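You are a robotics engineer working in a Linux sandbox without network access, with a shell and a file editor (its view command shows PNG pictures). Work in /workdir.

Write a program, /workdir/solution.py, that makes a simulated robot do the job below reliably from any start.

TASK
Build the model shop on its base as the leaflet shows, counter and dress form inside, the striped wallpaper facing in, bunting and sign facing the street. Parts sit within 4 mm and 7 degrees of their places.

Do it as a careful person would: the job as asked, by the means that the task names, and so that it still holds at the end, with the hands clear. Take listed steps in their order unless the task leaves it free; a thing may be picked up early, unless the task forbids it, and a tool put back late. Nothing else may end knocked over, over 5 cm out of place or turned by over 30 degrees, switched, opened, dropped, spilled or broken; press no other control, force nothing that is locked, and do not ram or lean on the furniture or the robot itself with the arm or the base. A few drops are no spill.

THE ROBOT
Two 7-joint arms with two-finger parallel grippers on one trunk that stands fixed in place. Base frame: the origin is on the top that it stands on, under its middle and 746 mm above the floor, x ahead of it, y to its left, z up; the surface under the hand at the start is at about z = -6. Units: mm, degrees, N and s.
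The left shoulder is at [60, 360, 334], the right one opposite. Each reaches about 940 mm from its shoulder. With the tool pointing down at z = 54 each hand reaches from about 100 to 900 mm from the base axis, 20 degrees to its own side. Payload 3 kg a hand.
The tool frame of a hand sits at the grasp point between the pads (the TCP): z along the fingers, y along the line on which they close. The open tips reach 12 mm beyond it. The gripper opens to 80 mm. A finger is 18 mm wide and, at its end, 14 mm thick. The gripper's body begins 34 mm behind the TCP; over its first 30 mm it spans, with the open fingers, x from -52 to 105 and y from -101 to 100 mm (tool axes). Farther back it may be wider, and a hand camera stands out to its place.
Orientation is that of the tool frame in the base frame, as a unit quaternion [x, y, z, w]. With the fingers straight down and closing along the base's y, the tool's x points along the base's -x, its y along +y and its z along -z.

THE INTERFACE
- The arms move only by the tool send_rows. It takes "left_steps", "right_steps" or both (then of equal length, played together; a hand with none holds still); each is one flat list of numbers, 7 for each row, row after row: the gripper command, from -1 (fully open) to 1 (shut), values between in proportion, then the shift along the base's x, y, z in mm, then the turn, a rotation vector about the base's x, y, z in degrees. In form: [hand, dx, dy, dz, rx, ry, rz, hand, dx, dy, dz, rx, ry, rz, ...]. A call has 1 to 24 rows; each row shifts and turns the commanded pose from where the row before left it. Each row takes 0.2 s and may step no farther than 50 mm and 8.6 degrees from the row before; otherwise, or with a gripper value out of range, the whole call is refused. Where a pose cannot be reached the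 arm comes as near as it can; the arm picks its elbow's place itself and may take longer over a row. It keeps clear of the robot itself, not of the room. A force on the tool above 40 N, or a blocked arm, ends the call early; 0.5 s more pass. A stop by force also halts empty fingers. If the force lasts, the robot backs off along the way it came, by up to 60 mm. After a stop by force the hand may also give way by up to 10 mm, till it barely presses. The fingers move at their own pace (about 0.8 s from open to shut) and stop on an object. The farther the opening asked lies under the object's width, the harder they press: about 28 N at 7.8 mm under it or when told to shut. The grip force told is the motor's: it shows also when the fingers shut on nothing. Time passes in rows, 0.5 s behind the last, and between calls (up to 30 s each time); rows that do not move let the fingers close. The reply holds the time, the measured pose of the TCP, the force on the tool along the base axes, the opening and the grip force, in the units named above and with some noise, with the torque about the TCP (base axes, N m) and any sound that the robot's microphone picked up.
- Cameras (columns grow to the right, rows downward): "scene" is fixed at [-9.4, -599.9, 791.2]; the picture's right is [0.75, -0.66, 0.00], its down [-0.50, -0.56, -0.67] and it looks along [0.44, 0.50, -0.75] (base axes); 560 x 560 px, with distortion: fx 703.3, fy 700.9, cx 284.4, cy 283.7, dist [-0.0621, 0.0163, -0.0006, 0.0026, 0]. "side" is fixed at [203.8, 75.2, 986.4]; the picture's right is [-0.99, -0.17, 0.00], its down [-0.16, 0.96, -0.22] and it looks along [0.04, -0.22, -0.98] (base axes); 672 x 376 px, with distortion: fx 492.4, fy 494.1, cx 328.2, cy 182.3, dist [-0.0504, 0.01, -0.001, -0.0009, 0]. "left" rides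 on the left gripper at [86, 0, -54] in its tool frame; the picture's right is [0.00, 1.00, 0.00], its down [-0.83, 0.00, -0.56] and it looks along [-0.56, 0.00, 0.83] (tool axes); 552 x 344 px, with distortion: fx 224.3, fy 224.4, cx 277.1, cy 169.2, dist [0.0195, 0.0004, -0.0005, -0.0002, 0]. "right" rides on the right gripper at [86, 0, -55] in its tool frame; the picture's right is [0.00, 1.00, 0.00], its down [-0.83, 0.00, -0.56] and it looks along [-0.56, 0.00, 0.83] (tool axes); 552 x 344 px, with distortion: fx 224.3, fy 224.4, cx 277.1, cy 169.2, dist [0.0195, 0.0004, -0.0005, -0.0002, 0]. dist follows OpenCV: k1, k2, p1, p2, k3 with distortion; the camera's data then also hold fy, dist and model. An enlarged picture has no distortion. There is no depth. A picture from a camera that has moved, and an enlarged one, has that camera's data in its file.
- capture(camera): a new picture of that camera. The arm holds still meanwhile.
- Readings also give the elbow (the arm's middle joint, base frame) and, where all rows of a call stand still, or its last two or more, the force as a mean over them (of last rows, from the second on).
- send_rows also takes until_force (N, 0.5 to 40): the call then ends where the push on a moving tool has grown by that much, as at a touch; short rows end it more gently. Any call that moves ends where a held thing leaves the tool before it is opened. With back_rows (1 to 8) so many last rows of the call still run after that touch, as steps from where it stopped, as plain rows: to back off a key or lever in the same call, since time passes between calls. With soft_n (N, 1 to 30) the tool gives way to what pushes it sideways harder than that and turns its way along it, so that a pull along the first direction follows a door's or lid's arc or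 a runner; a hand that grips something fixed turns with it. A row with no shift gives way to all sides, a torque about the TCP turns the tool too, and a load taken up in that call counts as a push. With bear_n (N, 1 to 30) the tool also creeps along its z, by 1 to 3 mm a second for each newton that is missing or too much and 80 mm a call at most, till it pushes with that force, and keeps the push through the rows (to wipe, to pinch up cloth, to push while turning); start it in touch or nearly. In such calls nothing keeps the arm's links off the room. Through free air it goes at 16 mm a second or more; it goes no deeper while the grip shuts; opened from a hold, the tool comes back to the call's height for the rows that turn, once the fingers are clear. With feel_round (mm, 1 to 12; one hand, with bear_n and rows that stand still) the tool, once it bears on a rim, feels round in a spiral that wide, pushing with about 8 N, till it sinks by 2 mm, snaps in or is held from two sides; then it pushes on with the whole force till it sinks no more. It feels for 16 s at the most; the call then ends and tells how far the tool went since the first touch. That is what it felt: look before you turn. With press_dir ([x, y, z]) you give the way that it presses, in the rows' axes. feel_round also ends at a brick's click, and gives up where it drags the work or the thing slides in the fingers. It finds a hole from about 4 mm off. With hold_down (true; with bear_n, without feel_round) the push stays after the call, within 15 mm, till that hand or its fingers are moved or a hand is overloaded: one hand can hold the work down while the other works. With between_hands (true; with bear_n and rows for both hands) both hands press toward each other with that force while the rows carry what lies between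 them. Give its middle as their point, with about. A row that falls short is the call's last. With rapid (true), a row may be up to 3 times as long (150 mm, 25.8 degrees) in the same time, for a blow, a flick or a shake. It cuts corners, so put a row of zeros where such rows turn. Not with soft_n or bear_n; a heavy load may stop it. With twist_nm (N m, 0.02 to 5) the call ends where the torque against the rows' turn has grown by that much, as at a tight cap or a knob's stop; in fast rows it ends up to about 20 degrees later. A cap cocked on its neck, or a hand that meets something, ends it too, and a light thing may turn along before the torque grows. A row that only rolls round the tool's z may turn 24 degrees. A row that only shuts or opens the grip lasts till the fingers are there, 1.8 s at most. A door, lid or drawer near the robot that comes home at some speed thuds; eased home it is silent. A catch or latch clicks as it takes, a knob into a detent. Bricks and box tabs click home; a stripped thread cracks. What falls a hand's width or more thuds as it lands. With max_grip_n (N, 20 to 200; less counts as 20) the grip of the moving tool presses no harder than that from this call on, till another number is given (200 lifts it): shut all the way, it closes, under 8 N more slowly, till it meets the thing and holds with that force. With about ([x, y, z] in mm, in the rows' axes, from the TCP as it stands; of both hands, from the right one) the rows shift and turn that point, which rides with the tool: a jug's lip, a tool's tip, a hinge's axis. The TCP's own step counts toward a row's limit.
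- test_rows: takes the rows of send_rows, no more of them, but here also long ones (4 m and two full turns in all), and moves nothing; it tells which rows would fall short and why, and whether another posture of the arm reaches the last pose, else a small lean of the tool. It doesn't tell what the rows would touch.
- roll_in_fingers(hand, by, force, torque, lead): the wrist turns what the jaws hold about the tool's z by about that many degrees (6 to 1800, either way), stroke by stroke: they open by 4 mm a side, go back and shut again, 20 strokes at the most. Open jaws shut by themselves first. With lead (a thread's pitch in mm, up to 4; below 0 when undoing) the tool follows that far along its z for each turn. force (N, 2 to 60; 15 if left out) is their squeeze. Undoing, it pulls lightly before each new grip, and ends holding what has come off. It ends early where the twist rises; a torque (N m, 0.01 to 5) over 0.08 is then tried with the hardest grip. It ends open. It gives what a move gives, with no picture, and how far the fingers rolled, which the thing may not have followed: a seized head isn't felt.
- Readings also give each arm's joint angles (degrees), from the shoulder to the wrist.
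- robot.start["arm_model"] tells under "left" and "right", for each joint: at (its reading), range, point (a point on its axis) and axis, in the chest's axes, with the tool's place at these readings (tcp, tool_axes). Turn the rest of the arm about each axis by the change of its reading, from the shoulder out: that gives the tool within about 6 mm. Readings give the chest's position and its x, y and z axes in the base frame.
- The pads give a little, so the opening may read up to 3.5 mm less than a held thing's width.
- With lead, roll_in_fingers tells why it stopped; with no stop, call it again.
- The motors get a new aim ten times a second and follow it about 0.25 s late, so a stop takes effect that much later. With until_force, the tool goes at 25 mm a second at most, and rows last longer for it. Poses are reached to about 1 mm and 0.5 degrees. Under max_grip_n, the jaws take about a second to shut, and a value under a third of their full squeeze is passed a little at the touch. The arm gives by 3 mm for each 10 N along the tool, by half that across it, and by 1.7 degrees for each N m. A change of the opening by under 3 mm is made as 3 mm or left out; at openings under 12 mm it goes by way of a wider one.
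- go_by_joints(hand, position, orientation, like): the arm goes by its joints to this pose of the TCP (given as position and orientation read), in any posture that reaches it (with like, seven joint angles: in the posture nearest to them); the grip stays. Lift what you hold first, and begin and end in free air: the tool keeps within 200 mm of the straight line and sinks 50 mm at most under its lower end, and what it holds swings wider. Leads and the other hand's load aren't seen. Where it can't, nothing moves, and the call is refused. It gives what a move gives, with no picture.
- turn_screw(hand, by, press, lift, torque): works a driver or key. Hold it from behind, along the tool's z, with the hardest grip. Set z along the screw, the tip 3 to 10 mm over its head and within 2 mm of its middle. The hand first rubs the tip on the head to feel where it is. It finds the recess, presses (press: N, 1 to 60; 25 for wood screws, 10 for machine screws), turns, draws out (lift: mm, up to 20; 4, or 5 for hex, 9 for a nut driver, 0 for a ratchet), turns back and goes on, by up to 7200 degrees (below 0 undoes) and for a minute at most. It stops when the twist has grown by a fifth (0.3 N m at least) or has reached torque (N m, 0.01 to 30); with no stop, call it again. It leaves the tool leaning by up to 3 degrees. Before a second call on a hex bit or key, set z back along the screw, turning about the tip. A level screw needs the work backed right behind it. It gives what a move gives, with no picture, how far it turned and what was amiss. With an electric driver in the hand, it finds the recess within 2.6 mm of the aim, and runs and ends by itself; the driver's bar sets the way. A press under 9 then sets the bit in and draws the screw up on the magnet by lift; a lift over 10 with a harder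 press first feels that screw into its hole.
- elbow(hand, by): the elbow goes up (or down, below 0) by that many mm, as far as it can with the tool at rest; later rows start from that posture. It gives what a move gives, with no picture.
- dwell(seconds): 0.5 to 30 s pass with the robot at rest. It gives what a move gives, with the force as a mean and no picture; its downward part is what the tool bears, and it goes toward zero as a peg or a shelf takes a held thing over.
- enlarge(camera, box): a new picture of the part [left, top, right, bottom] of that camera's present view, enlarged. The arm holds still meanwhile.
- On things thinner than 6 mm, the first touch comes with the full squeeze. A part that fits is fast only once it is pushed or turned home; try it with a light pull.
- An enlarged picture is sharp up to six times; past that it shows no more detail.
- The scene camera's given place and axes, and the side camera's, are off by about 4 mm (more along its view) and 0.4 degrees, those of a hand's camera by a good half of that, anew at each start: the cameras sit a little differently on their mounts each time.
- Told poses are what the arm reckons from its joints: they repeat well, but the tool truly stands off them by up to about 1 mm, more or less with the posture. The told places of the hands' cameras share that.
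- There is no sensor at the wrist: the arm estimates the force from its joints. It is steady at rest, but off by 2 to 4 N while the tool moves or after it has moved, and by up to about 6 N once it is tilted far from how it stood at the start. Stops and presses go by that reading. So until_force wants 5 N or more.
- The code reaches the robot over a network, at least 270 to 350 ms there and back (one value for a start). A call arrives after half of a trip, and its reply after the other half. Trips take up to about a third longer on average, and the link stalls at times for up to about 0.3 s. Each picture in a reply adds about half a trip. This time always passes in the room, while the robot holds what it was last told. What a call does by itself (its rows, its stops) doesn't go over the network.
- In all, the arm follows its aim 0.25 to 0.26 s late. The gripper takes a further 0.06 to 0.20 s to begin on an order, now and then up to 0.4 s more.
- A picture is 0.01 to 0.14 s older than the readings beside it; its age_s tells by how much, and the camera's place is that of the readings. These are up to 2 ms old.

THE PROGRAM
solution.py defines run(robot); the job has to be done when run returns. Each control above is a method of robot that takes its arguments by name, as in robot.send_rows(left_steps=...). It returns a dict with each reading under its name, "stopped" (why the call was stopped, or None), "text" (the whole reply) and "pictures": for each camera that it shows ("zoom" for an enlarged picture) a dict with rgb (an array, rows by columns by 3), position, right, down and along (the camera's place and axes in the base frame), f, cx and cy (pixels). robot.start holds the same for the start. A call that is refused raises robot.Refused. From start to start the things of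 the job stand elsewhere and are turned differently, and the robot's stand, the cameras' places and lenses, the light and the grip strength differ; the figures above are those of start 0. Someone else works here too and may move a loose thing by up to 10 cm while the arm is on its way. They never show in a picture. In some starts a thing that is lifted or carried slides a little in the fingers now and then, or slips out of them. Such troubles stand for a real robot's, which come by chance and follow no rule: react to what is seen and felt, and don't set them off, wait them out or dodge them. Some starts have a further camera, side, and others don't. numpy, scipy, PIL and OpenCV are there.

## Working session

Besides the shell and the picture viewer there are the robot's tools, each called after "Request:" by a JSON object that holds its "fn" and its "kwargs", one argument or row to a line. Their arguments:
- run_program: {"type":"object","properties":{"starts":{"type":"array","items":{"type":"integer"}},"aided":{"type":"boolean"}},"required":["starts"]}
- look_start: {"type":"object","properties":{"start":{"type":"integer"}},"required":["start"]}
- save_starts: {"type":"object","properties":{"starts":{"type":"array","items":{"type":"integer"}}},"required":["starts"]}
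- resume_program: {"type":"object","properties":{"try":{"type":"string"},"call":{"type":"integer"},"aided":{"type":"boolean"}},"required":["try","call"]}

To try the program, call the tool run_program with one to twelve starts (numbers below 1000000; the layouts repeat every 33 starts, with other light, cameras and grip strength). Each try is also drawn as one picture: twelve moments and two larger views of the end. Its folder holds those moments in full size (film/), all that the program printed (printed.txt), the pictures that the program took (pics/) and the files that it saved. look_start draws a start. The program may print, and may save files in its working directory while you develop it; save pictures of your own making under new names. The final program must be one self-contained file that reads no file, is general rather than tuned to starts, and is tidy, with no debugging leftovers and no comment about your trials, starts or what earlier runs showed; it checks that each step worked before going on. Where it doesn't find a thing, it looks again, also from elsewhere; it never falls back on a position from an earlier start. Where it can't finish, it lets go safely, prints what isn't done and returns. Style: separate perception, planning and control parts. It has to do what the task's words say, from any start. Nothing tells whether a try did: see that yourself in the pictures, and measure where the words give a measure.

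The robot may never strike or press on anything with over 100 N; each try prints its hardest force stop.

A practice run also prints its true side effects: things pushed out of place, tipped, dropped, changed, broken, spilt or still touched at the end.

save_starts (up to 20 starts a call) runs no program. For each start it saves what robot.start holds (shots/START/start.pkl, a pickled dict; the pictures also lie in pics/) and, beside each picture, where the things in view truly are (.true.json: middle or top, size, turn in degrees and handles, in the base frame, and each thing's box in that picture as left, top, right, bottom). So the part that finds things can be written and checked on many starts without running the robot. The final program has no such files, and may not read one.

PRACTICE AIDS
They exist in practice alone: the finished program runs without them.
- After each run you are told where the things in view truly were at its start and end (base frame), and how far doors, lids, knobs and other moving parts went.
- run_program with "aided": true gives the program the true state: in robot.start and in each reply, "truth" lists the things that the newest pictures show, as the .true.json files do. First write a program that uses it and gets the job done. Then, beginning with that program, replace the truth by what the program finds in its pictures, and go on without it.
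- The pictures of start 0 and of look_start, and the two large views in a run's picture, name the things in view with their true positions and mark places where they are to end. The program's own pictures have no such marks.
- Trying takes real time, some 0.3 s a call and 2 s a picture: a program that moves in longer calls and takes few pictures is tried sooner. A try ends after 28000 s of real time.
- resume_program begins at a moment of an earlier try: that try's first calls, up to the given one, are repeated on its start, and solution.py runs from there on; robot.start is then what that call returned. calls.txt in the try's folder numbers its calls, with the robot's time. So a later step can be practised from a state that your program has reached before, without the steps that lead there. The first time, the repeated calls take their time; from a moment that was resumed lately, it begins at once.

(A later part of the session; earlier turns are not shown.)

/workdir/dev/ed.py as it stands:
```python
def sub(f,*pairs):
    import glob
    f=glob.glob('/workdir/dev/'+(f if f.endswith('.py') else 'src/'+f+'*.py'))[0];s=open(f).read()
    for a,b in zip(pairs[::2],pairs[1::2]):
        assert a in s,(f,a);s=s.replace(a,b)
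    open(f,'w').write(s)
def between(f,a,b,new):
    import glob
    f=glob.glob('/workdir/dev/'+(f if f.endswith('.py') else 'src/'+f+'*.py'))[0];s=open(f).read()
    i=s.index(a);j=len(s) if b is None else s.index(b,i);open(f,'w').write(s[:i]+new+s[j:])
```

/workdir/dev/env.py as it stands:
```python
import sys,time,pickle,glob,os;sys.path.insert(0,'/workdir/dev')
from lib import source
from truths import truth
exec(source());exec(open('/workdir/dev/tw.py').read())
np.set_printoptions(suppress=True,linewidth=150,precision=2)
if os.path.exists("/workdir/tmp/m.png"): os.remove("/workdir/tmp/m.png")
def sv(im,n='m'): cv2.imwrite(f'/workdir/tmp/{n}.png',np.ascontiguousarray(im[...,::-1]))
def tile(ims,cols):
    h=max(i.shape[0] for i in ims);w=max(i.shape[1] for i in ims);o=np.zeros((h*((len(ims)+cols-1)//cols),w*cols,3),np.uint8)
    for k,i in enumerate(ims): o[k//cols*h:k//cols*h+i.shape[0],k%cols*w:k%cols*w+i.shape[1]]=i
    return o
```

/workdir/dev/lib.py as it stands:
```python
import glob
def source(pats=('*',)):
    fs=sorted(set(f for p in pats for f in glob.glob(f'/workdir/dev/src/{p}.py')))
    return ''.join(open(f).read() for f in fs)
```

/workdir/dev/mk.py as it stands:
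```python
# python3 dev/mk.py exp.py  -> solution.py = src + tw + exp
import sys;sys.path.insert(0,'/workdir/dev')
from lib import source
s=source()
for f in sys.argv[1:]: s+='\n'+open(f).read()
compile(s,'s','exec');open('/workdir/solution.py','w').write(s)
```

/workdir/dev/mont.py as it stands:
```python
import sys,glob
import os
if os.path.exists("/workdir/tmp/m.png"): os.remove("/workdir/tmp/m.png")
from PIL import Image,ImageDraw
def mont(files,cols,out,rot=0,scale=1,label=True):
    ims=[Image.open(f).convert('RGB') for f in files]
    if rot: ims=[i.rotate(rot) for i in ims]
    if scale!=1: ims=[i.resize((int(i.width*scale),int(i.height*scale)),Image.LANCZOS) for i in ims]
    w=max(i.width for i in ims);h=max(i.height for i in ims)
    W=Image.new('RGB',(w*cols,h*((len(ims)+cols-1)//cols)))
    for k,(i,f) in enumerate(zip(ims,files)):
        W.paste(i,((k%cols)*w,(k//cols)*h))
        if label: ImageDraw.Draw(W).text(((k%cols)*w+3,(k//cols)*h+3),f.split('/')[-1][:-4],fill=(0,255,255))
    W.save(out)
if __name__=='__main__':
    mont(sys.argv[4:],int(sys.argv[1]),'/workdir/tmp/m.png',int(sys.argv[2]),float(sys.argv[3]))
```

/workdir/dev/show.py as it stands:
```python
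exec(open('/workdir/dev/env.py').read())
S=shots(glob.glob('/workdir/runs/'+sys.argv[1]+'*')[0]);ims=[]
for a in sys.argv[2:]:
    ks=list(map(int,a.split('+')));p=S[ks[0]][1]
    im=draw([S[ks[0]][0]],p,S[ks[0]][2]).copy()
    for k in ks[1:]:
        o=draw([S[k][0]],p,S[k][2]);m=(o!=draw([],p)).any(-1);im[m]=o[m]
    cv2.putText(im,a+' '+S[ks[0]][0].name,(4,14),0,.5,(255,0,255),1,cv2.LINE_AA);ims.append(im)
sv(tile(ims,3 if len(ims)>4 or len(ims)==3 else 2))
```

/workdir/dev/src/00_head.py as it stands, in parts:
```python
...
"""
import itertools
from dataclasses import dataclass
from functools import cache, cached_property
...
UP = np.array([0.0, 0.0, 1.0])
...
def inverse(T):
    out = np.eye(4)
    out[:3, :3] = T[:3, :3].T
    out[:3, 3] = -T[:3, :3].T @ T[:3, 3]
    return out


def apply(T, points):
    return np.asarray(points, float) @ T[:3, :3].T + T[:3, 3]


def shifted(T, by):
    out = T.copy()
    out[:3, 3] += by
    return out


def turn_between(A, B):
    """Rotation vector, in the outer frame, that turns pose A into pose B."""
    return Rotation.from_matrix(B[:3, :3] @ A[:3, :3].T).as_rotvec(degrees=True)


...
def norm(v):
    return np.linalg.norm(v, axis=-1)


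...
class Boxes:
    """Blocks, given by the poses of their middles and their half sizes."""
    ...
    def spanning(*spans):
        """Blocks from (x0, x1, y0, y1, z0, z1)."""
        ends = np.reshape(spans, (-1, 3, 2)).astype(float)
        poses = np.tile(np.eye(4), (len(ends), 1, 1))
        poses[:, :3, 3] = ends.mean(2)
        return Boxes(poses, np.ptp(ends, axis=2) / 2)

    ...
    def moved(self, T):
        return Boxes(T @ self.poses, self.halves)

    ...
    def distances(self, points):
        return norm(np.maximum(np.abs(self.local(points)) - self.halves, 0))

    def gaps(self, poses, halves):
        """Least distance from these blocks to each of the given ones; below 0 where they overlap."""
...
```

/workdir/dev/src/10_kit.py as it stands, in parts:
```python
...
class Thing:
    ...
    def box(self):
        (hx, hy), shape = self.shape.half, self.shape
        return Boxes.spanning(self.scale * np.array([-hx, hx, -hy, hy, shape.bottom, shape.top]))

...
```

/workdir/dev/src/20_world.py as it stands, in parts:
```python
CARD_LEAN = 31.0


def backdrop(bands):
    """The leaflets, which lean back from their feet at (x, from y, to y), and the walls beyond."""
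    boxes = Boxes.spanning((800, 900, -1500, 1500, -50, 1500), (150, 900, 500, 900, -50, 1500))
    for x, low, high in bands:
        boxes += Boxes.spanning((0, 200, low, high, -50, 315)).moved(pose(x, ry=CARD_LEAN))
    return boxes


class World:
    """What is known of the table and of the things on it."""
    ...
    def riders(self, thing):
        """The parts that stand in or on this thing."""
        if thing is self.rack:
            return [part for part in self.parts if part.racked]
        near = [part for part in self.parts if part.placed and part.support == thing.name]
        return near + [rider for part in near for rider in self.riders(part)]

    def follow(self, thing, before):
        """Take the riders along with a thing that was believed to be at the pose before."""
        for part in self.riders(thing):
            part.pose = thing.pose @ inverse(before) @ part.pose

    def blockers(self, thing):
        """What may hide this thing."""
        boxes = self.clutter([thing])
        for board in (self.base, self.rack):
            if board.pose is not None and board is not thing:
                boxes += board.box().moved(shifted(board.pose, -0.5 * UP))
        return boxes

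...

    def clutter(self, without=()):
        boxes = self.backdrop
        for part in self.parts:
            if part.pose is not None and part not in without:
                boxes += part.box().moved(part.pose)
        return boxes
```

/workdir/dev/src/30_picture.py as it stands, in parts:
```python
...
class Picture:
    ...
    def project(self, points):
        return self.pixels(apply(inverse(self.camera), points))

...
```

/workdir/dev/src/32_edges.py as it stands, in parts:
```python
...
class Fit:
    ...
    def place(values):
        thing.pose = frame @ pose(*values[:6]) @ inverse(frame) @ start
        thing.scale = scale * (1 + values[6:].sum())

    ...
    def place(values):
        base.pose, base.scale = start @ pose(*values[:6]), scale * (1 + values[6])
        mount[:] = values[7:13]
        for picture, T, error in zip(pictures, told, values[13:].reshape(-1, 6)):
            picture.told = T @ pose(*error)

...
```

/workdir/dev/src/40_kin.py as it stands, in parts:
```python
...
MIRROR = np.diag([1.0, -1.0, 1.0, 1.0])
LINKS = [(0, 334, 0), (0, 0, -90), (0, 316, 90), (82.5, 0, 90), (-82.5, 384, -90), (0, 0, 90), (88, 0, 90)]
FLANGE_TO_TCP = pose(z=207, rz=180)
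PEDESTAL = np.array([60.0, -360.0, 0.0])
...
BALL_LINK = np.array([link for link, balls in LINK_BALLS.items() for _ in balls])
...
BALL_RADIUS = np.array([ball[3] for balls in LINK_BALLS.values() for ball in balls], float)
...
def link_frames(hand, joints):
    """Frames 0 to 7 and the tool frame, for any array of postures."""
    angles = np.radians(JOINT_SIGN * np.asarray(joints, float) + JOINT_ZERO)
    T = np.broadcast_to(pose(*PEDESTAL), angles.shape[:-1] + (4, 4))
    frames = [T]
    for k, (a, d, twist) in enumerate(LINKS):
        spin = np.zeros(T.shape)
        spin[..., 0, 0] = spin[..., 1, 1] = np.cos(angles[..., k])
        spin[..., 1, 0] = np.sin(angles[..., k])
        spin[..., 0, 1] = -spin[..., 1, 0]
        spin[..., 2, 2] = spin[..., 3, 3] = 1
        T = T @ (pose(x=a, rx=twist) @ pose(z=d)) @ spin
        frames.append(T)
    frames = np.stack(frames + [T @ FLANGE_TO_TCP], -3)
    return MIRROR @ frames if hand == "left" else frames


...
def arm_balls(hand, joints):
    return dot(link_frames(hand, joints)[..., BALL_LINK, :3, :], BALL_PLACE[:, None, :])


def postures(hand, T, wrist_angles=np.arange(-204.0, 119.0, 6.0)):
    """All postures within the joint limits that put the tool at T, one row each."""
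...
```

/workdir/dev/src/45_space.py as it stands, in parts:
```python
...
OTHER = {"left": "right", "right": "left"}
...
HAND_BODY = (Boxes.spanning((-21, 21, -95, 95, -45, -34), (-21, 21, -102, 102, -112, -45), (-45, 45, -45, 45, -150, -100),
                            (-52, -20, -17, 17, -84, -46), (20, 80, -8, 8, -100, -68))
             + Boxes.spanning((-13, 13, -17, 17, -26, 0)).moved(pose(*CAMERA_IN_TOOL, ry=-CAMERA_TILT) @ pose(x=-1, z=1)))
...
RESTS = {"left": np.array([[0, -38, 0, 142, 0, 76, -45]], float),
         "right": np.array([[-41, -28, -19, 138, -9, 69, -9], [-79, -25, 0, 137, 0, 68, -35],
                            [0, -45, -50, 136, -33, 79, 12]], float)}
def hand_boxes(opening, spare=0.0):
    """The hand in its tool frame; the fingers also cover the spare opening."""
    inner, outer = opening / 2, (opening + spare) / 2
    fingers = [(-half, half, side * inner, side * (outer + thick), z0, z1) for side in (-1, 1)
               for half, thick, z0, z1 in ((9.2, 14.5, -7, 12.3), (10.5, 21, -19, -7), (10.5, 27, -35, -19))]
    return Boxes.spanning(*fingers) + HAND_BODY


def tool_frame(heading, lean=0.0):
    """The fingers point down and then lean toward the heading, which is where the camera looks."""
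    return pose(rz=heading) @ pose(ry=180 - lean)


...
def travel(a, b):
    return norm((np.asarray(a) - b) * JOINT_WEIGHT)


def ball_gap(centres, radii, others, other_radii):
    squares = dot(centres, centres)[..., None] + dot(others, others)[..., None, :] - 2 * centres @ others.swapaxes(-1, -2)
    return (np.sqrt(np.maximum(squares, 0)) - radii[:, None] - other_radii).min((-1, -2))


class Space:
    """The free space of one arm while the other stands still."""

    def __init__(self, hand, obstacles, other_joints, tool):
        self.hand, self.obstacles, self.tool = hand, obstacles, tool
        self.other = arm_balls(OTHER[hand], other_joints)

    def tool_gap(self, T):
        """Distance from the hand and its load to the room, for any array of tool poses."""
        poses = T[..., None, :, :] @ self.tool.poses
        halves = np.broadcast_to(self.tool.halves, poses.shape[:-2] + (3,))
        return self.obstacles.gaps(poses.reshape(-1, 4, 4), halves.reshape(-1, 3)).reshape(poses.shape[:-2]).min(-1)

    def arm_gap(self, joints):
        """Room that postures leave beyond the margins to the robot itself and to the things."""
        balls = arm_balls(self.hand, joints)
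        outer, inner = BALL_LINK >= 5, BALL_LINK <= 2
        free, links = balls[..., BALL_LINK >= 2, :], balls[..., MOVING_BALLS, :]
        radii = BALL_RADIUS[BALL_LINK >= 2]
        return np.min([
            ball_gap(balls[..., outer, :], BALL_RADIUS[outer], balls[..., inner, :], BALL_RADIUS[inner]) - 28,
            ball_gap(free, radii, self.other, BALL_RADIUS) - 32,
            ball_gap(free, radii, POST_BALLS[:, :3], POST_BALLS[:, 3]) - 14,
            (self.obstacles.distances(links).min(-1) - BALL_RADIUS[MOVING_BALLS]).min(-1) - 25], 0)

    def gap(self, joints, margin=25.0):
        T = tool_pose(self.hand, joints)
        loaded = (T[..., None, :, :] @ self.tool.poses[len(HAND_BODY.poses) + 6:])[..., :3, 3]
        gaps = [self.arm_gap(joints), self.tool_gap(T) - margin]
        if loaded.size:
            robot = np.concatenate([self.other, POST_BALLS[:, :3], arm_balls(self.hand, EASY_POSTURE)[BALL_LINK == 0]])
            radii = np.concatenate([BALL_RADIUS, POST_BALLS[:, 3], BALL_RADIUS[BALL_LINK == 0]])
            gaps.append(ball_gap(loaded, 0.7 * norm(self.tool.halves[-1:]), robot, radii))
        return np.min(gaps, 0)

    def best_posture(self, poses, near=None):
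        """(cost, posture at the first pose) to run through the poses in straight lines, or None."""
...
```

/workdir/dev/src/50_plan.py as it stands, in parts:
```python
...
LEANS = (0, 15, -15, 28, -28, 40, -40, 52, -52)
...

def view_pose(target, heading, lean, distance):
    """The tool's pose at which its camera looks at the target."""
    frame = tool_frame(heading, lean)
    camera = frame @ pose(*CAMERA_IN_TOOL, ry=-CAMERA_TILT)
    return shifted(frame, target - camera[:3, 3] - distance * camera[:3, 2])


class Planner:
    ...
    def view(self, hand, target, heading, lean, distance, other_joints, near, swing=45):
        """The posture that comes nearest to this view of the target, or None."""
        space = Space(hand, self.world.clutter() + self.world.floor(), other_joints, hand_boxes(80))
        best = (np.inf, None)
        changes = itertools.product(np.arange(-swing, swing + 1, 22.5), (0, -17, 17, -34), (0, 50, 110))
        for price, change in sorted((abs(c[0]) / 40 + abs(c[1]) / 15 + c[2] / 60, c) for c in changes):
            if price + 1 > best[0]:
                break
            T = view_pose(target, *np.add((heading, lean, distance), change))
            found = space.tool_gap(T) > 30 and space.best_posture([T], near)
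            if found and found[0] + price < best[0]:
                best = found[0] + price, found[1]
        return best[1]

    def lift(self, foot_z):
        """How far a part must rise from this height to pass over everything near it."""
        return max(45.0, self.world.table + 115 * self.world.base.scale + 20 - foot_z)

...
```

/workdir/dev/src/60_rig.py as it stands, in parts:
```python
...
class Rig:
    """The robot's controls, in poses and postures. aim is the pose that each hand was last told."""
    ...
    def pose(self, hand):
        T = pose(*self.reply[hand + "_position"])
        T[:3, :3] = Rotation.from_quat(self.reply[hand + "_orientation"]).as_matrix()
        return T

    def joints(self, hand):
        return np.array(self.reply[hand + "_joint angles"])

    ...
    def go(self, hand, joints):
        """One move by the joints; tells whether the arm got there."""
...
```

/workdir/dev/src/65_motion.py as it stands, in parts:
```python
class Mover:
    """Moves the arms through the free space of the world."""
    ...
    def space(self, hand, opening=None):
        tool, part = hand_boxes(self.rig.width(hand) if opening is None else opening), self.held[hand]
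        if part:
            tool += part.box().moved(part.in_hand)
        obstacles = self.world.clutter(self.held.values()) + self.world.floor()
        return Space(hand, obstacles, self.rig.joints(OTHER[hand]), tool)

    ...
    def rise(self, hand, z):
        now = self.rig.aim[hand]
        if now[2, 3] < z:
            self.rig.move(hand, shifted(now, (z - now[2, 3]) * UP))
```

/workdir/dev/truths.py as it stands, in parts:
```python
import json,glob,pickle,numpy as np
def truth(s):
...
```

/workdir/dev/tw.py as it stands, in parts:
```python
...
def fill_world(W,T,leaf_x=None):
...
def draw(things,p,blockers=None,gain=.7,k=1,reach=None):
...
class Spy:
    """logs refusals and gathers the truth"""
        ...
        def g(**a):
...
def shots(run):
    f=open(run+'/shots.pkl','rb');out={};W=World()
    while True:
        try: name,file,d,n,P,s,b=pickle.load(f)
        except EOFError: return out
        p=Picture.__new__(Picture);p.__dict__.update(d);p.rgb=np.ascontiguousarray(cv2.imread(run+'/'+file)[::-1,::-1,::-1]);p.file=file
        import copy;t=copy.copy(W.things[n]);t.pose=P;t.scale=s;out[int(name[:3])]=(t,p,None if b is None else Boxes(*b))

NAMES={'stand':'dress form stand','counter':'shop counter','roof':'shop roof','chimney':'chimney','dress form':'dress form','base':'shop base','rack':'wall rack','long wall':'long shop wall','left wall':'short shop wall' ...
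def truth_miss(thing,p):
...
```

```bash
cd /workdir && tail -16 runs/018*/log.txt | cut -c1-220;  python3 dev/show.py 018 26 27 66 67 70 73 74 75; ls runs/018*/film | tail -5; cp tmp/m.png tmp/a.png; python3 dev/mont.py 1 0 1 tmp/a.png
```

```text
   376   fit 069_base 1.00/118 [ 0.13  0.09  0.03 -0.    0.01 -0.  ] true-est [0.4 0.6 0.1] tilt 0 +- [0.13 0.12 0.25 0.13 0.11 0.08]
   376 before release [ 0.05 -0.38  0.35]
   381   fit 070_window 1.00/43 [-0.01 -0.14 -0.06  0.12  0.01 -0.03] true-est [ 0.2  0.5 -0.3] tilt 0 +- [0.48 0.18 0.32 0.15 0.22 0.08]
   383 ==== gate left 0.881 lean 0.0
   385 REFUSED go_by_joints {'hand': 'right', 'position': [248.5, -722.3, 380.6], 'like': [-41.0, -28.0, -19.0, 138.0, -9.0, 69.0, -9.0], 'orientation': [0.4, 0.9, 0.0, 0.0]} it found no way there; nothing moved
   387 REFUSED go_by_joints {'hand': 'right', 'position': [248.5, -722.3, 380.6], 'like': [-41.0, -28.0, -19.0, 138.0, -9.0, 69.0, -9.0], 'orientation': [0.4, 0.9, 0.0, 0.0]} it found no way there; nothing moved
   387 REFUSED go_by_joints {'hand': 'right', 'position': [246.6, -717.0, 395.5], 'like': [-30.8, -32.2, -26.6, 137.5, -15.0, 71.6, -3.9], 'orientation': [0.4, 0.9, -0.0, 0.0]} it found no way there; nothing moved
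   387 REFUSED go_by_joints {'hand': 'right', 'position': [246.6, -717.0, 395.5], 'like': [-30.8, -32.2, -26.6, 137.5, -15.0, 71.6, -3.9], 'orientation': [0.4, 0.9, -0.0, 0.0]} it found no way there; nothing moved
   397   fit 071_gate 0.98/44 [-0.25 -0.16  0.06  0.   -0.   -0.47] true-est [ 0.2 -0.   0. ] tilt 0 +- [0.29 0.05 0.63 0.   0.   0.11]
   399   fit 072_gate 0.95/118 [-0.22 -0.02  0.45  0.    0.    0.03] true-est [ 0.2 -0.2 -0.4] tilt 0 +- [0.14 0.03 0.24 0.   0.   0.09]
   402   fit 073_gate 0.94/118 [ 0.1  -0.11 -0.04  0.    0.   -0.13] true-est [ 0.3 -0.1 -0.4] tilt 0 +- [0.17 0.04 0.17 0.   0.   0.09]
   406 shut 4.4 4.286 [-0.2 -1.6  0. ]
   413   fit 074_gate 0.93/59 [ 0.43  0.04  0.07 -0.12  1.42  0.04] true-est [-0.4  0.7  0.1] tilt 0 +- [0.35 0.06 0.36 0.09 0.24 0.12]
   413   fit 075_base 0.97/261 [-0.24  0.24 -0.39  0.    0.01  0.02] true-est [0.1 0.8 0.4] tilt 0 +- [0.07 0.05 0.2  0.13 0.09 0.04]
   419   REPLY send_rows ['stopped in row 3 (left hand): the fo']
   419 TROUBLE blocked
07_194s.png
08_246s.png
09_288s.png
10_357s.png
11_424s.png
```

View /workdir/tmp/m.png

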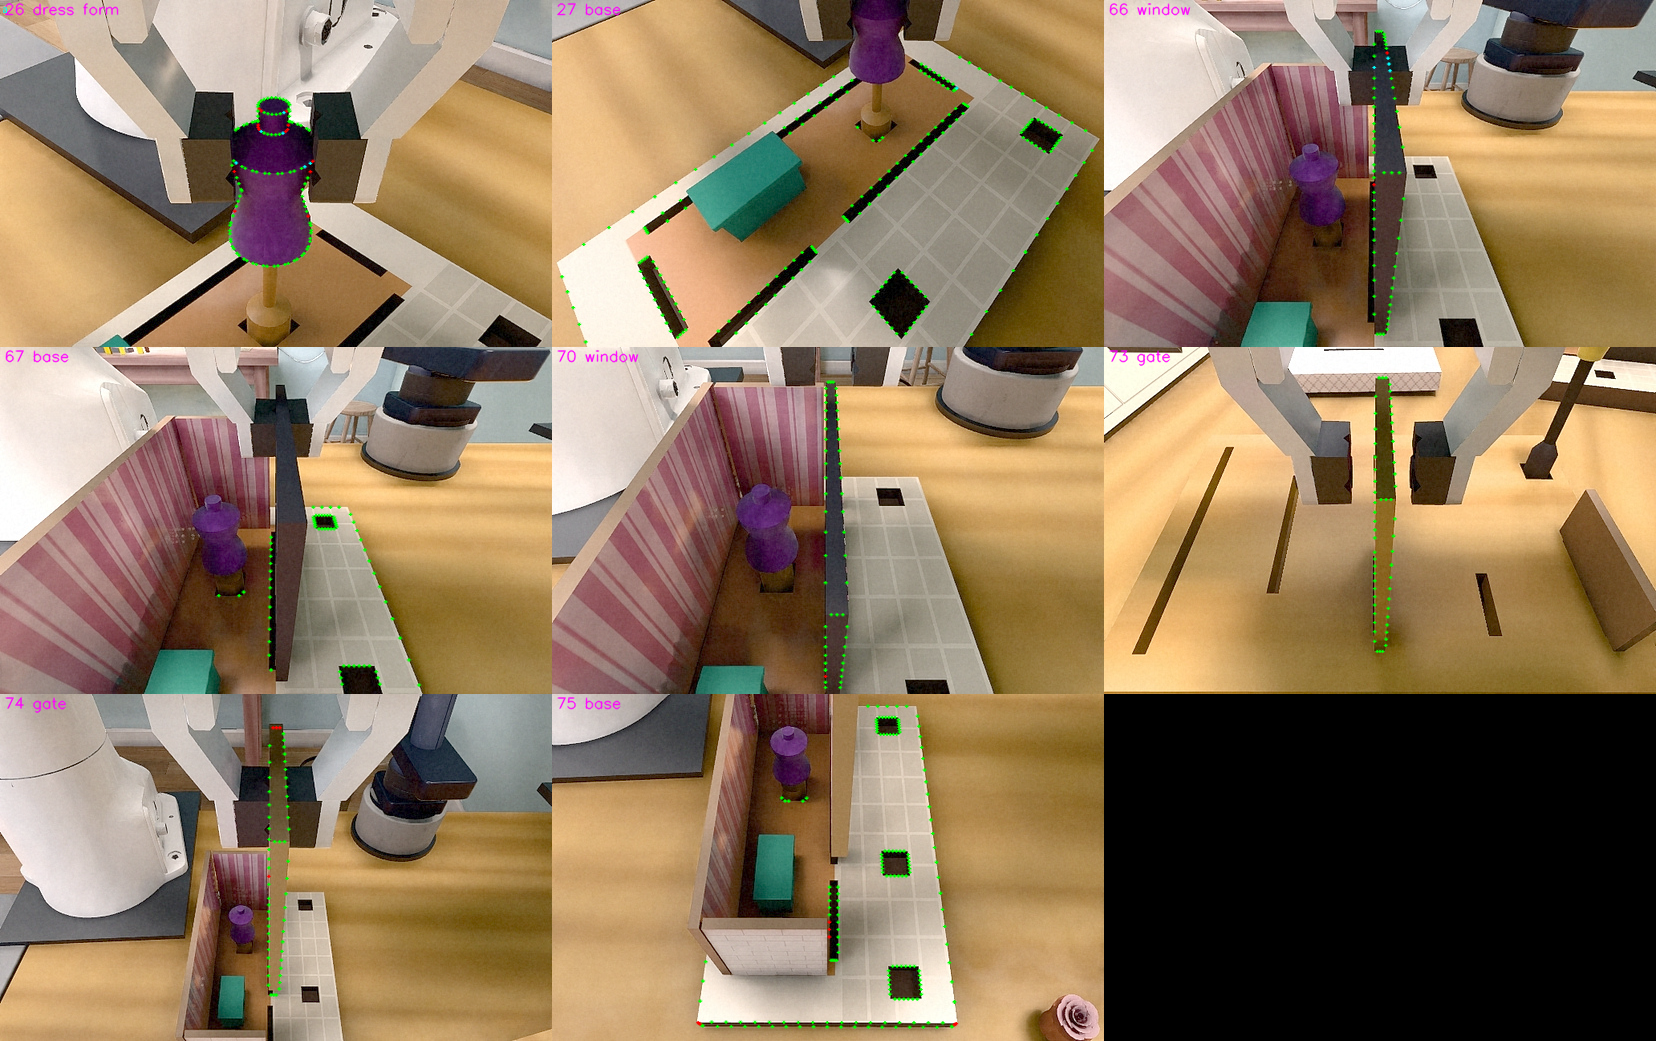

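```bash
cd /workdir && cat > tmp/t4.py <<'EOF'
exec(open('/workdir/dev/env.py').read())
S=shots('runs/018_start0');ims=[]
for k in (74,73,64,66,44,54):
    t,p,b=S[k];print(k,t.name)
    u=int(551-p.project(apply(p.tool,(0,0,0)))[0])
    for im in (draw([],p,k=3),draw([t],p,b,k=3)): ims.append(im[:,max(u*3-60,0):u*3+60])
sv(tile(ims,12))
EOF
python3 tmp/t4.py
```

```text
74 gate
73 gate
64 window
66 window
44 left wall
54 right wall
```

View /workdir/tmp/m.png

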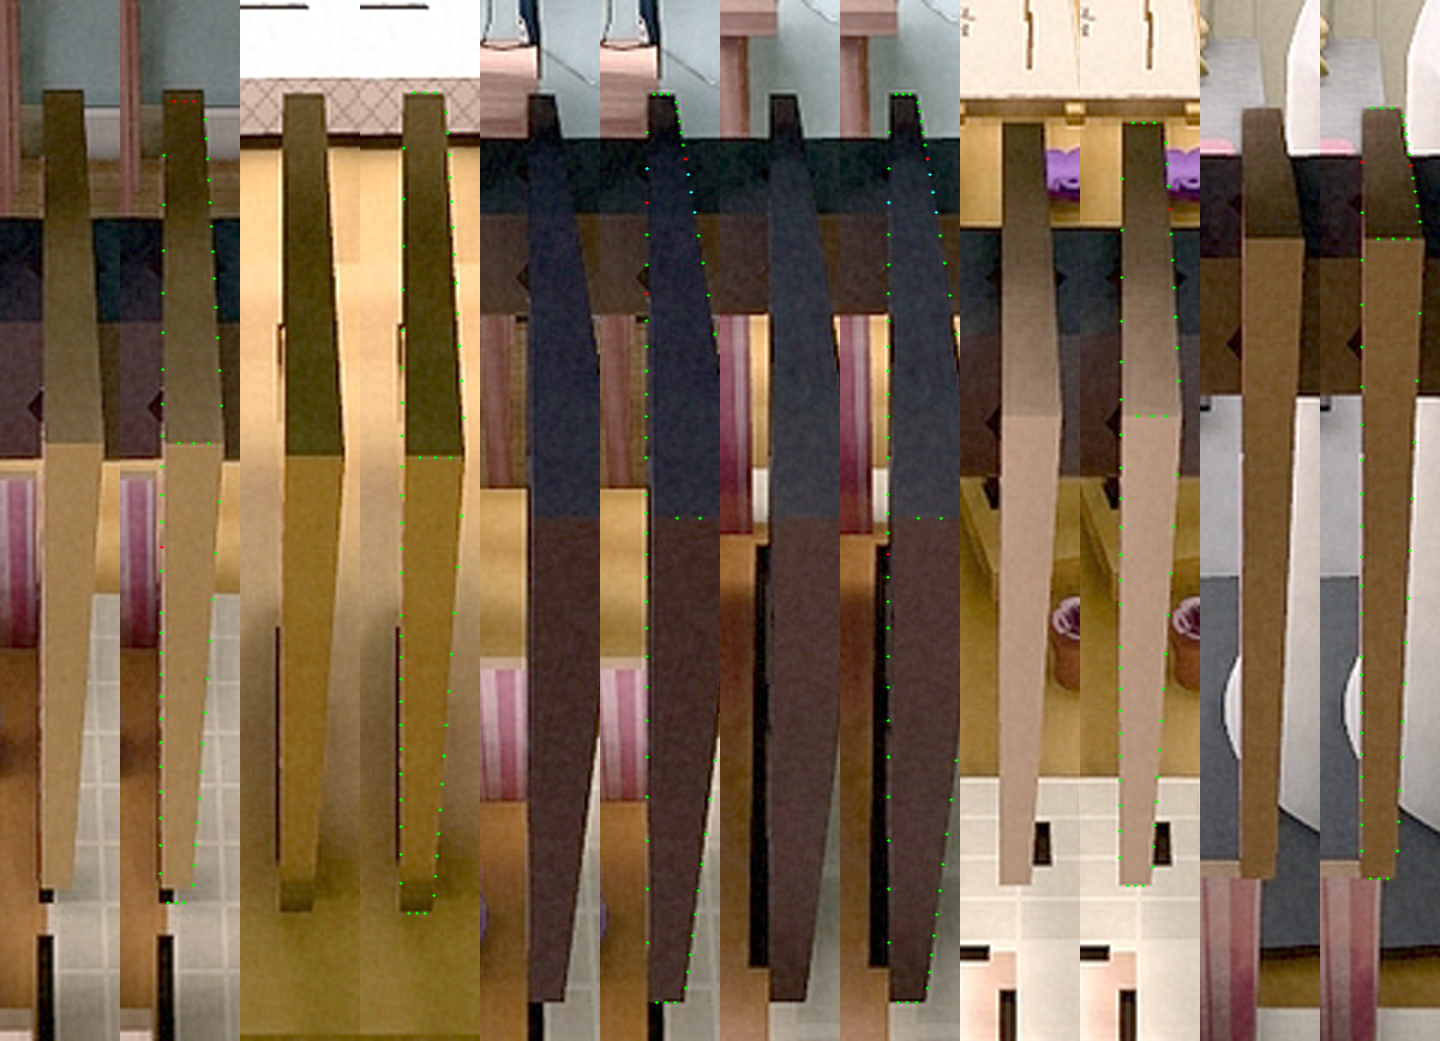

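```bash
cd /workdir && python3 - <<'EOF'
import sys;sys.path.insert(0,'dev')
from ed import *
between('50','LEANS =','def view_pose','''LEANS = (0, 12, -12, 22, -22, 30, -30, 40, -40, 52, -52)
PICK_SPARE = 14.0
RELEASE_SPARE = 8.0
AWKWARD = 6.0


@dataclass
class Access:
    """A way straight down to a tool pose: the other arm's rest, and the posture above."""
    cost: float
    hand: str
    rest: np.ndarray
    above: np.ndarray


@dataclass
class Plan:
    """How a part gets from where it is to its goal. grip is the tool's pose in the part's frame."""
    cost: float
    grip: np.ndarray
    width: float
    turn: float
    pick: Access
    place: Access


def grips(part, lean):
    """(price, tool pose in the part's frame, width) of the ways to take a part from above."""
    for (x, z, direction, width), side in itertools.product(part.holds, (-90, 90)):
        grip = pose(x * part.scale, 0, z * part.scale) @ tool_frame(direction + side, lean)
        body = HAND_BODY.moved(grip)
        if part.box().gaps(body.poses, body.halves).min() > 4:
            yield (lean / 22) ** 2 + abs(x) / 25 + (width > 30) * 0.5, grip, width * part.scale


''')
between('50','    def lift(self',None,'''    def lift(self, foot):
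        """How far a part must rise from this pose to pass over everything near it."""
        return max(50.0, self.world.table + 115 * self.world.base.scale + 20 - foot[2, 3])

    def access(self, hand, poses, tool, lift, clutter, floor, most=np.inf):
        """The best way down to the first of the tool poses, on through them and up again, or None."""
        poses = np.reshape(poses, (-1, 4, 4))
        path = [shifted(poses[0], up * UP) for up in np.linspace(lift, 0, 6)] + list(poses[1:])
        clearance = tool_gap(clutter, tool, poses).min()
        if clearance < 2.5 or tool_gap(floor, tool, poses).min() < 1.5:
            return None
        clearance = tool_gap(clutter, tool, np.array(path)).min()
        price, best = (max(14 - clearance, 0) / 6) ** 2, None
        path = [path[0], path[3], *poses] + [shifted(poses[-1], lift * UP)] * (len(poses) > 1)
        for k, rest in enumerate(RESTS[OTHER[hand]]):
            if clearance < 2.5 or price + 0.5 * k + 0.8 > (best.cost if best else most):
                break
            found = Space(hand, clutter + floor, rest, tool).best_posture(path)
            if found and (best is None or found[0] + price + 0.5 * k < best.cost):
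                best = Access(found[0] + price + 0.5 * k, hand, rest, found[1])
        return best

    def surroundings(self, part):
        return self.world.clutter([part] + [self.world.things[part.support]] * part.shape.round), self.world.floor()

    def plans(self, part, goal, turns):
        """Ways to carry the part to the goal, turned by one of the turns; the best first."""
        around, known, plans = self.surroundings(part), {}, []

        def access(hand, foot, grip, width, spare):
            key = (hand, spare, round(width), *((foot @ grip)[:3].round(2) + 0.0).ravel())
            if key not in known:
                known[key] = self.access(hand, foot @ grip, hand_boxes(width, spare), self.lift(foot), *around)
            return known[key]

        for lean in LEANS:
            for (price, grip, width), hand in itertools.product(grips(part, lean), OTHER):
                if len(plans) > 2 and min(plan.cost for plan in plans) < price + 1.5:
                    continue
                pick = access(hand, part.pose, grip, width, PICK_SPARE)
                options = [Plan(price + pick.cost + place.cost + travel(pick.above, place.above) / 400,
                                grip, width, turn, pick, place) for turn in turns
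                           if pick and (place := access(hand, goal @ pose(rz=turn), grip, width, RELEASE_SPARE))]
                plans += sorted(options, key=lambda plan: plan.cost)[:1]
        return sorted(plans, key=lambda plan: plan.cost)

    def seat_cost(self, part, enough, most):
        """How awkward the easiest way to the part's seat is; exact only between enough and most."""
        around, seat = self.surroundings(part), self.world.seat(part)
        for lean, turn in itertools.product(LEANS, part.turns[:1]):
            for (price, grip, width), hand in itertools.product(grips(part, lean), OTHER):
                if most > max(enough, price + 0.8):
                    found = self.access(hand, seat @ pose(rz=turn) @ grip, hand_boxes(width, RELEASE_SPARE),
                                        self.lift(seat), *around, most - price)
                    most = min(most, price + found.cost) if found else most
        return most

    def hardest_seat(self, base_pose, most):
        """How awkward the worst of the seats would be with the base at this pose."""
        world = self.world.imagined()
        world.base.pose = base_pose
        steps, worst = [], 3.5
        for part in world.parts:
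            steps.append((part, part.pose))
            part.pose = world.seat(part) @ pose(rz=part.turns[0])
        for part, before in reversed(steps):
            if worst < most and not part.placed:
                part.pose = before
                worst = max(worst, Planner(world).seat_cost(part, worst, most))
        return worst

    def shove(self, handle):
        """A way to slide the base, by a part seated in it, to where all seats are in easy reach.

        Gives a plan and the shifts along the way, or None where the base is best left alone.
        """
        world, start = self.world, self.world.base.pose
        best, most = None, self.hardest_seat(start, 20)
        if most < AWKWARD:
            return None
        others = world.clutter(world.riders(world.base)) + world.rack.box().moved(world.rack.pose) + ROBOT_FEET
        room = min(8.0, tool_gap(others, world.base.box(), start) - 0.5)
        moves, tried = [], []
        for move in itertools.product(range(-100, 101, 20), range(-100, 101, 20), range(-75, 76, 15)):
            way = np.array([start @ pose(x, y, rz=turn) for x, y, turn in np.linspace((0, 0, 0), move, 9)])
            if on_table(way[-1, :3, 3]) and tool_gap(others, world.base.box(), way).min() > room:
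                street = apply(way[-1], [(-78, -170, 60), (-18, -170, 60), (60, -110, 60), (-80, 40, 60), (80, 40, 60)])
                crowding = (np.maximum(170 - COLUMNS.distances(street).min(1), 0) ** 2
                            + np.maximum(90 - world.backdrop.distances(street).min(1), 0) ** 2).sum() / 5000
                effort = norm(move) / 100
                moves.append((crowding + effort, effort, move, way))
        for _, effort, move, way in sorted(moves, key=lambda entry: entry[0]):
            if len(tried) > 20 or most < AWKWARD:
                break
            if all(norm(np.subtract(move, other)) > 30 for other in tried):
                tried.append(move)
                cost = effort + self.hardest_seat(way[-1], most - effort)
                plan = cost < most - 0.3 and self.drag(handle, way @ inverse(start))
                if plan:
                    best, most = (plan, way @ inverse(start)), cost
        return best

    def drag(self, part, shifts):
        around, plans = self.surroundings(part), []
        for lean in LEANS[:7]:
            for (price, grip, width), hand in itertools.product(grips(part, lean), OTHER):
                found = self.access(hand, shifts @ part.pose @ grip, hand_boxes(width, PICK_SPARE),
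                                    self.lift(part.pose), *around)
                if found:
                    plans.append(Plan(price + found.cost, grip, width, 0, found, found))
        return min(plans, key=lambda plan: plan.cost, default=None)

    def free_spots(self, part):
        """Poses on the table where the part could stand with room for the hands; the best first."""
        world = self.world
        spots = np.array([(x, y, world.table + 10) for x in range(160, 520, 15) for y in range(-430, 300, 15)])
        tall = (world.clutter([part]) + COLUMNS).distances(spots + 45 * UP).min(1)
        low = (world.clutter([part]) + world.boards() + ROBOT_FEET).distances(spots).min(1) - norm(part.shape.half)
        merit = np.minimum(tall, 130) + 2 * np.minimum(low, 45) - norm(spots[:, :2] - (360, -60)) / 8
        chosen = []
        for k in np.argsort(-merit):
            if low[k] > 15 and all(norm(spots[k] - spot) > 70 for spot in chosen):
                chosen.append(spots[k])
        return [pose(x, y, world.table) for x, y, _ in chosen[:4]]


''')
sub('45','''class Space:''','''def tool_gap(obstacles, tool, T):
    """Distance from the blocks of a tool to the obstacles, for any array of its poses."""
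    poses = T[..., None, :, :] @ tool.poses
    halves = np.broadcast_to(tool.halves, poses.shape[:-2] + (3,))
    return obstacles.gaps(poses.reshape(-1, 4, 4), halves.reshape(-1, 3)).reshape(poses.shape[:-2]).min(-1)


class Space:''','self.tool_gap(T) - margin','tool_gap(self.obstacles, self.tool, T) - margin')
between('45','    def tool_gap(self','    def arm_gap','')
sub('50','space.tool_gap(T) > 30','tool_gap(space.obstacles, space.tool, T) > 30')
between('20','    def blockers','    def clutter','''    def imagined(self):
        """A copy in which things may be moved about."""
        return copy.deepcopy(self, {id(thing.shape): thing.shape for thing in self.things.values()})

    def boards(self, without=None):
        boxes = Boxes.spanning()
        for board in (self.base, self.rack):
            if board.pose is not None and board is not without:
                boxes += board.box().moved(board.pose)
        return boxes

    def blockers(self, thing):
        """What may hide this thing."""
        return self.clutter([thing]) + self.boards(thing).moved(pose(z=-0.5))

    def floor(self):
        """What the finger tips may come close to."""
        return Boxes.spanning((-1000, 1000, -1500, 1500, self.table - 100, self.table)) + ROBOT_FEET + self.boards()

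''')
sub('20','''CARD_LEAN = 31.0
''','''CARD_LEAN = 31.0
ROBOT_FEET = Boxes.spanning((-100, 160, -460, -260, -20, 0), (-100, 160, 260, 460, -20, 0), (-55, 55, -55, 55, -20, 0))
COLUMNS = Boxes.spanning((-100, 115, -415, -305, 0, 400), (-100, 115, 305, 415, 0, 400), (-60, 20, -30, 30, 0, 400))


def on_table(point):
    """Whether a point lies well within the table in front of the robot."""
    return point[0] > 150 and -330 < point[1] < 250
''')
sub('00','import itertools\n','import copy\nimport itertools\n')
sub('40',"T = T @ (pose(x=a, rx=twist) @ pose(z=d)) @ spin","T = T @ link @ spin","for k, (a, d, twist) in enumerate(LINKS)","for k, link in enumerate(LINKS)",
"LINKS = [(0, 334, 0), (0, 0, -90), (0, 316, 90), (82.5, 0, 90), (-82.5, 384, -90), (0, 0, 90), (88, 0, 90)]","LINKS = [pose(x=a, rx=twist) @ pose(z=d) for a, d, twist in [\n    (0, 334, 0), (0, 0, -90), (0, 316, 90), (82.5, 0, 90), (-82.5, 384, -90), (0, 0, 90), (88, 0, 90)]]")
EOF
cat > dev/feas.py <<'EOF'
import os;os.environ['OMP_NUM_THREADS']=os.environ['OPENBLAS_NUM_THREADS']='1'
exec(open('/workdir/dev/env.py').read())
for s in map(int,sys.argv[1:]):
    T=truth(s);W=World();fill_world(W,T,max([t['centre'][0] for t in T if t['name']!='shop leaflet'])+65);P=Planner(W);t0=time.time();out=[]
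    for p in W.parts:
        pl=P.plans(p,W.seat(p),p.turns) if p.pose is not None else []
        if pl:
            q=pl[0];lean=np.degrees(np.arcsin(-q.grip[2,0]))
            if q.cost>6: out.append(f"{p.name}:{q.pick.hand[0]}{lean:.0f}/{q.pick.cost:.1f}+{q.place.cost:.1f}")
        else: out.append(f"{p.name.upper()}:NONE(seat {P.seat_cost(p,0,20):.1f})")
        p.pose=W.seat(p)@pose(rz=p.turns[0]);p.placed=True;p.racked=None
        if p.name=='counter':
            t1=time.time();r=P.shove(p);out.append(f'[{P.hardest_seat(W.base.pose,20):.1f}]')
            if r:
                B=W.base.pose;W.base.pose=r[1][-1]@B;W.follow(W.base,B);out.append(f'shove{(W.base.pose-B)[:2,3].round()}{turn_between(B,W.base.pose)[2]:.0f}->{P.hardest_seat(W.base.pose,20):.1f} {time.time()-t1:.0f}s')
    print(s,f'{time.time()-t0:.0f}s',' '.join(out),flush=True)
EOF
(python3 dev/feas.py $(seq 0 2 32) > tmp/f0.txt 2>&1 & python3 dev/feas.py $(seq 1 2 32) > tmp/f1.txt 2>&1; wait); sort -n tmp/f0.txt tmp/f1.txt
```

```text
0 14s [20.0] window:l22/0.4+4.7 ROOF:NONE(seat 20.0) chimney:l22/3.2+2.4
1 11s COUNTER:NONE(seat 2.0) [20.0] right wall:r-12/3.3+8.4 window:r40/3.7+7.8 GATE:NONE(seat 20.0) ROOF:NONE(seat 20.0) chimney:r-52/0.8+2.9 sign:l0/1.1+6.9 LAMP:NONE(seat 20.0) LEFT POT:NONE(seat 20.0) MIDDLE POT:NONE(seat 20.0)
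2 16s STAND:NONE(seat 0.5) [20.0] window:l22/0.5+3.7 ROOF:NONE(seat 20.0) sign:r0/0.6+7.0 MIDDLE POT:NONE(seat 6.4)
3 16s COUNTER:NONE(seat 0.4) [20.0] window:l22/0.5+3.6 ROOF:NONE(seat 20.0) chimney:r-40/0.5+2.8 middle pot:l-40/0.5+3.5
4 23s [20.0] ROOF:NONE(seat 20.0) LAMP:NONE(seat 20.0)
5 15s counter:r-40/0.6+1.7 [20.0] WINDOW:NONE(seat 20.0) ROOF:NONE(seat 20.0) SIGN:NONE(seat 6.0) LEFT POT:NONE(seat 20.0) MIDDLE POT:NONE(seat 20.0)
6 14s STAND:NONE(seat 1.5) [20.0] window:l22/0.3+4.3 ROOF:NONE(seat 20.0) LEFT POT:NONE(seat 3.7) MIDDLE POT:NONE(seat 20.0)
7 15s counter:r-30/1.3+4.0 [20.0] ROOF:NONE(seat 20.0) CHIMNEY:NONE(seat 1.1) MIDDLE POT:NONE(seat 7.3)
8 16s [20.0] window:l22/1.0+4.4 ROOF:NONE(seat 20.0) SIGN:NONE(seat 3.6) MIDDLE POT:NONE(seat 20.0)
9 17s COUNTER:NONE(seat 0.7) [20.0] ROOF:NONE(seat 20.0) middle pot:l30/0.5+5.1
10 12s STAND:NONE(seat 2.6) [20.0] RIGHT WALL:NONE(seat 6.8) window:l-30/1.0+5.3 ROOF:NONE(seat 20.0) CHIMNEY:NONE(seat 5.8) MIDDLE POT:NONE(seat 20.0)
11 11s [20.0] ROOF:NONE(seat 20.0) middle pot:r30/0.7+6.0
12 11s [20.0] window:l22/0.8+4.2 ROOF:NONE(seat 20.0) SIGN:NONE(seat 3.7) left pot:r-12/0.7+10.3 MIDDLE POT:NONE(seat 20.0)
13 8s counter:l30/1.1+2.6 [20.0] window:r-22/0.3+3.6 ROOF:NONE(seat 20.0) chimney:l-22/3.7+2.5 middle pot:l-40/1.1+2.9
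14 15s STAND:NONE(seat 0.8) [20.0] window:l22/0.3+4.1 ROOF:NONE(seat 20.0) chimney:r-52/0.7+2.5 MIDDLE POT:NONE(seat 20.0)
15 14s STAND:NONE(seat 0.6) counter:l22/1.4+3.2 [20.0] window:r-22/0.3+4.2 ROOF:NONE(seat 20.0) middle pot:l30/0.9+4.4
16 16s counter:r-52/0.5+4.2 [20.0] LEFT WALL:NONE(seat 20.0) window:l22/1.2+5.8 GATE:NONE(seat 20.0) ROOF:NONE(seat 20.0) SIGN:NONE(seat 20.0) LEFT POT:NONE(seat 20.0) MIDDLE POT:NONE(seat 20.0)
17 13s [20.0] right wall:r-22/1.1+3.7 WINDOW:NONE(seat 20.0) ROOF:NONE(seat 20.0) chimney:r-22/0.4+4.6 LAMP:NONE(seat 20.0) LEFT POT:NONE(seat 10.8) MIDDLE POT:NONE(seat 20.0)
18 12s STAND:NONE(seat 0.9) [20.0] window:l-30/0.8+5.5 ROOF:NONE(seat 20.0) sign:l0/2.0+4.5 MIDDLE POT:NONE(seat 20.0)
19 10s STAND:NONE(seat 20.0) counter:r30/0.7+3.2 [20.0] right wall:r-12/4.9+8.8 window:l-30/1.2+7.7 ROOF:NONE(seat 20.0) SIGN:NONE(seat 20.0) lamp:r22/7.3+6.6 LEFT POT:NONE(seat 20.0) MIDDLE POT:NONE(seat 20.0)
20 16s [20.0] LEFT WALL:NONE(seat 2.6) window:l-22/1.0+4.2 ROOF:NONE(seat 20.0) sign:r0/0.7+7.7 LEFT POT:NONE(seat 8.7) middle pot:l-52/0.7+3.5
21 13s [20.0] ROOF:NONE(seat 20.0) middle pot:l-40/1.0+2.9
22 8s [20.0] window:r-30/0.6+3.9 ROOF:NONE(seat 20.0) sign:r0/0.6+5.0 MIDDLE POT:NONE(seat 20.0)
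23 19s [20.0] RIGHT WALL:NONE(seat 7.6) window:l22/0.4+5.6 ROOF:NONE(seat 20.0) chimney:l22/2.1+4.3 middle pot:l30/0.7+3.4
24 16s COUNTER:NONE(seat 0.4) [20.0] window:l22/0.4+4.1 ROOF:NONE(seat 20.0) CHIMNEY:NONE(seat 1.6) MIDDLE POT:NONE(seat 8.8)
25 12s counter:r-52/1.4+0.5 [20.0] window:l-30/0.8+4.9 ROOF:NONE(seat 20.0) sign:l0/2.4+4.4 MIDDLE POT:NONE(seat 20.0)
26 17s [20.0] window:l12/0.3+5.1 ROOF:NONE(seat 20.0) lamp:l22/0.4+5.8 LEFT POT:NONE(seat 20.0) MIDDLE POT:NONE(seat 20.0)
27 11s [20.0] window:l12/0.6+4.0 ROOF:NONE(seat 20.0) CHIMNEY:NONE(seat 1.3) middle pot:l-40/1.8+3.8
28 19s STAND:NONE(seat 20.0) [20.0] long wall:r-30/1.3+2.0 RIGHT WALL:NONE(seat 20.0) WINDOW:NONE(seat 20.0) ROOF:NONE(seat 20.0) CHIMNEY:NONE(seat 10.9) SIGN:NONE(seat 20.0) LAMP:NONE(seat 20.0) middle pot:l30/0.8+3.8
29 14s [20.0] ROOF:NONE(seat 20.0) middle pot:l30/0.5+4.0
30 14s [20.0] window:l22/0.4+3.6 ROOF:NONE(seat 20.0) middle pot:l-40/1.2+3.1
31 17s [20.0] window:l-12/1.0+3.9 ROOF:NONE(seat 20.0) CHIMNEY:NONE(seat 1.3) sign:r0/0.6+5.5 middle pot:r-52/0.1+5.8
32 11s STAND:NONE(seat 0.6) [20.0] window:r-30/1.3+3.9 ROOF:NONE(seat 20.0) sign:r0/1.6+5.5 LEFT POT:NONE(seat 4.3) MIDDLE POT:NONE(seat 20.0)
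```

```bash
cd /workdir && cat > dev/e_probe2.py <<'EOF'
def run(robot):
    robot=Spy(robot);rig=Rig(robot);W=World();P=Planner(W);M=Mover(rig,W);fill_world(W,robot.start['truth'],560)
    for k in OTHER: M.rise(k,380)
    M.go('right',RESTS['right'][0]);M.go('left',RESTS['left'][0])
    for h,rest,ang,z,heading in [('left',1,70,150,-20),('left',1,70,150,-110),('left',1,70,150,70),('left',0,45,150,45),('right',0,30,150,30),('right',0,30,150,-60),('right',0,30,150,210)]:
        o=OTHER[h];M.go('left',RESTS['left'][0]);M.go(o,RESTS[o][rest]);d=np.array([np.cos(np.radians(ang)),np.sin(np.radians(ang)),0]);oq=rig.joints(o)
        T=shifted(tool_frame(heading),PEDESTAL+330*d+z*UP);r=M.space(h).best_posture([T])
        if not r: print('none');continue
        M.go(h,r[1]);q=r[1]
        rows=[[0,0,-125,0,0,0]]+[np.r_[-d*12,0,0,0]]*20
        t=robot.test_rows(**rig.steps(h,rows))['text'];print(h,heading,t[:260].replace('\n','|'));g=[]
        for k in range(21):
            Q=postures(h,shifted(T,-125*UP-12*k*d))
            if not len(Q): break
            q=Q[travel(Q,q).argmin()];b=arm_balls(h,q);R=BALL_RADIUS;out,inn=BALL_LINK>=5,BALL_LINK<=2
            g.append(f"{k+1}:{min(ball_gap(b[out],R[out],b[inn],R[inn]),ball_gap(b[out],R[out],arm_balls(o,oq),R)):.0f}")
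        print('   ',*g)
EOF
python3 dev/mk.py dev/tw.py dev/e_probe2.py
```

```text
(no output)
```

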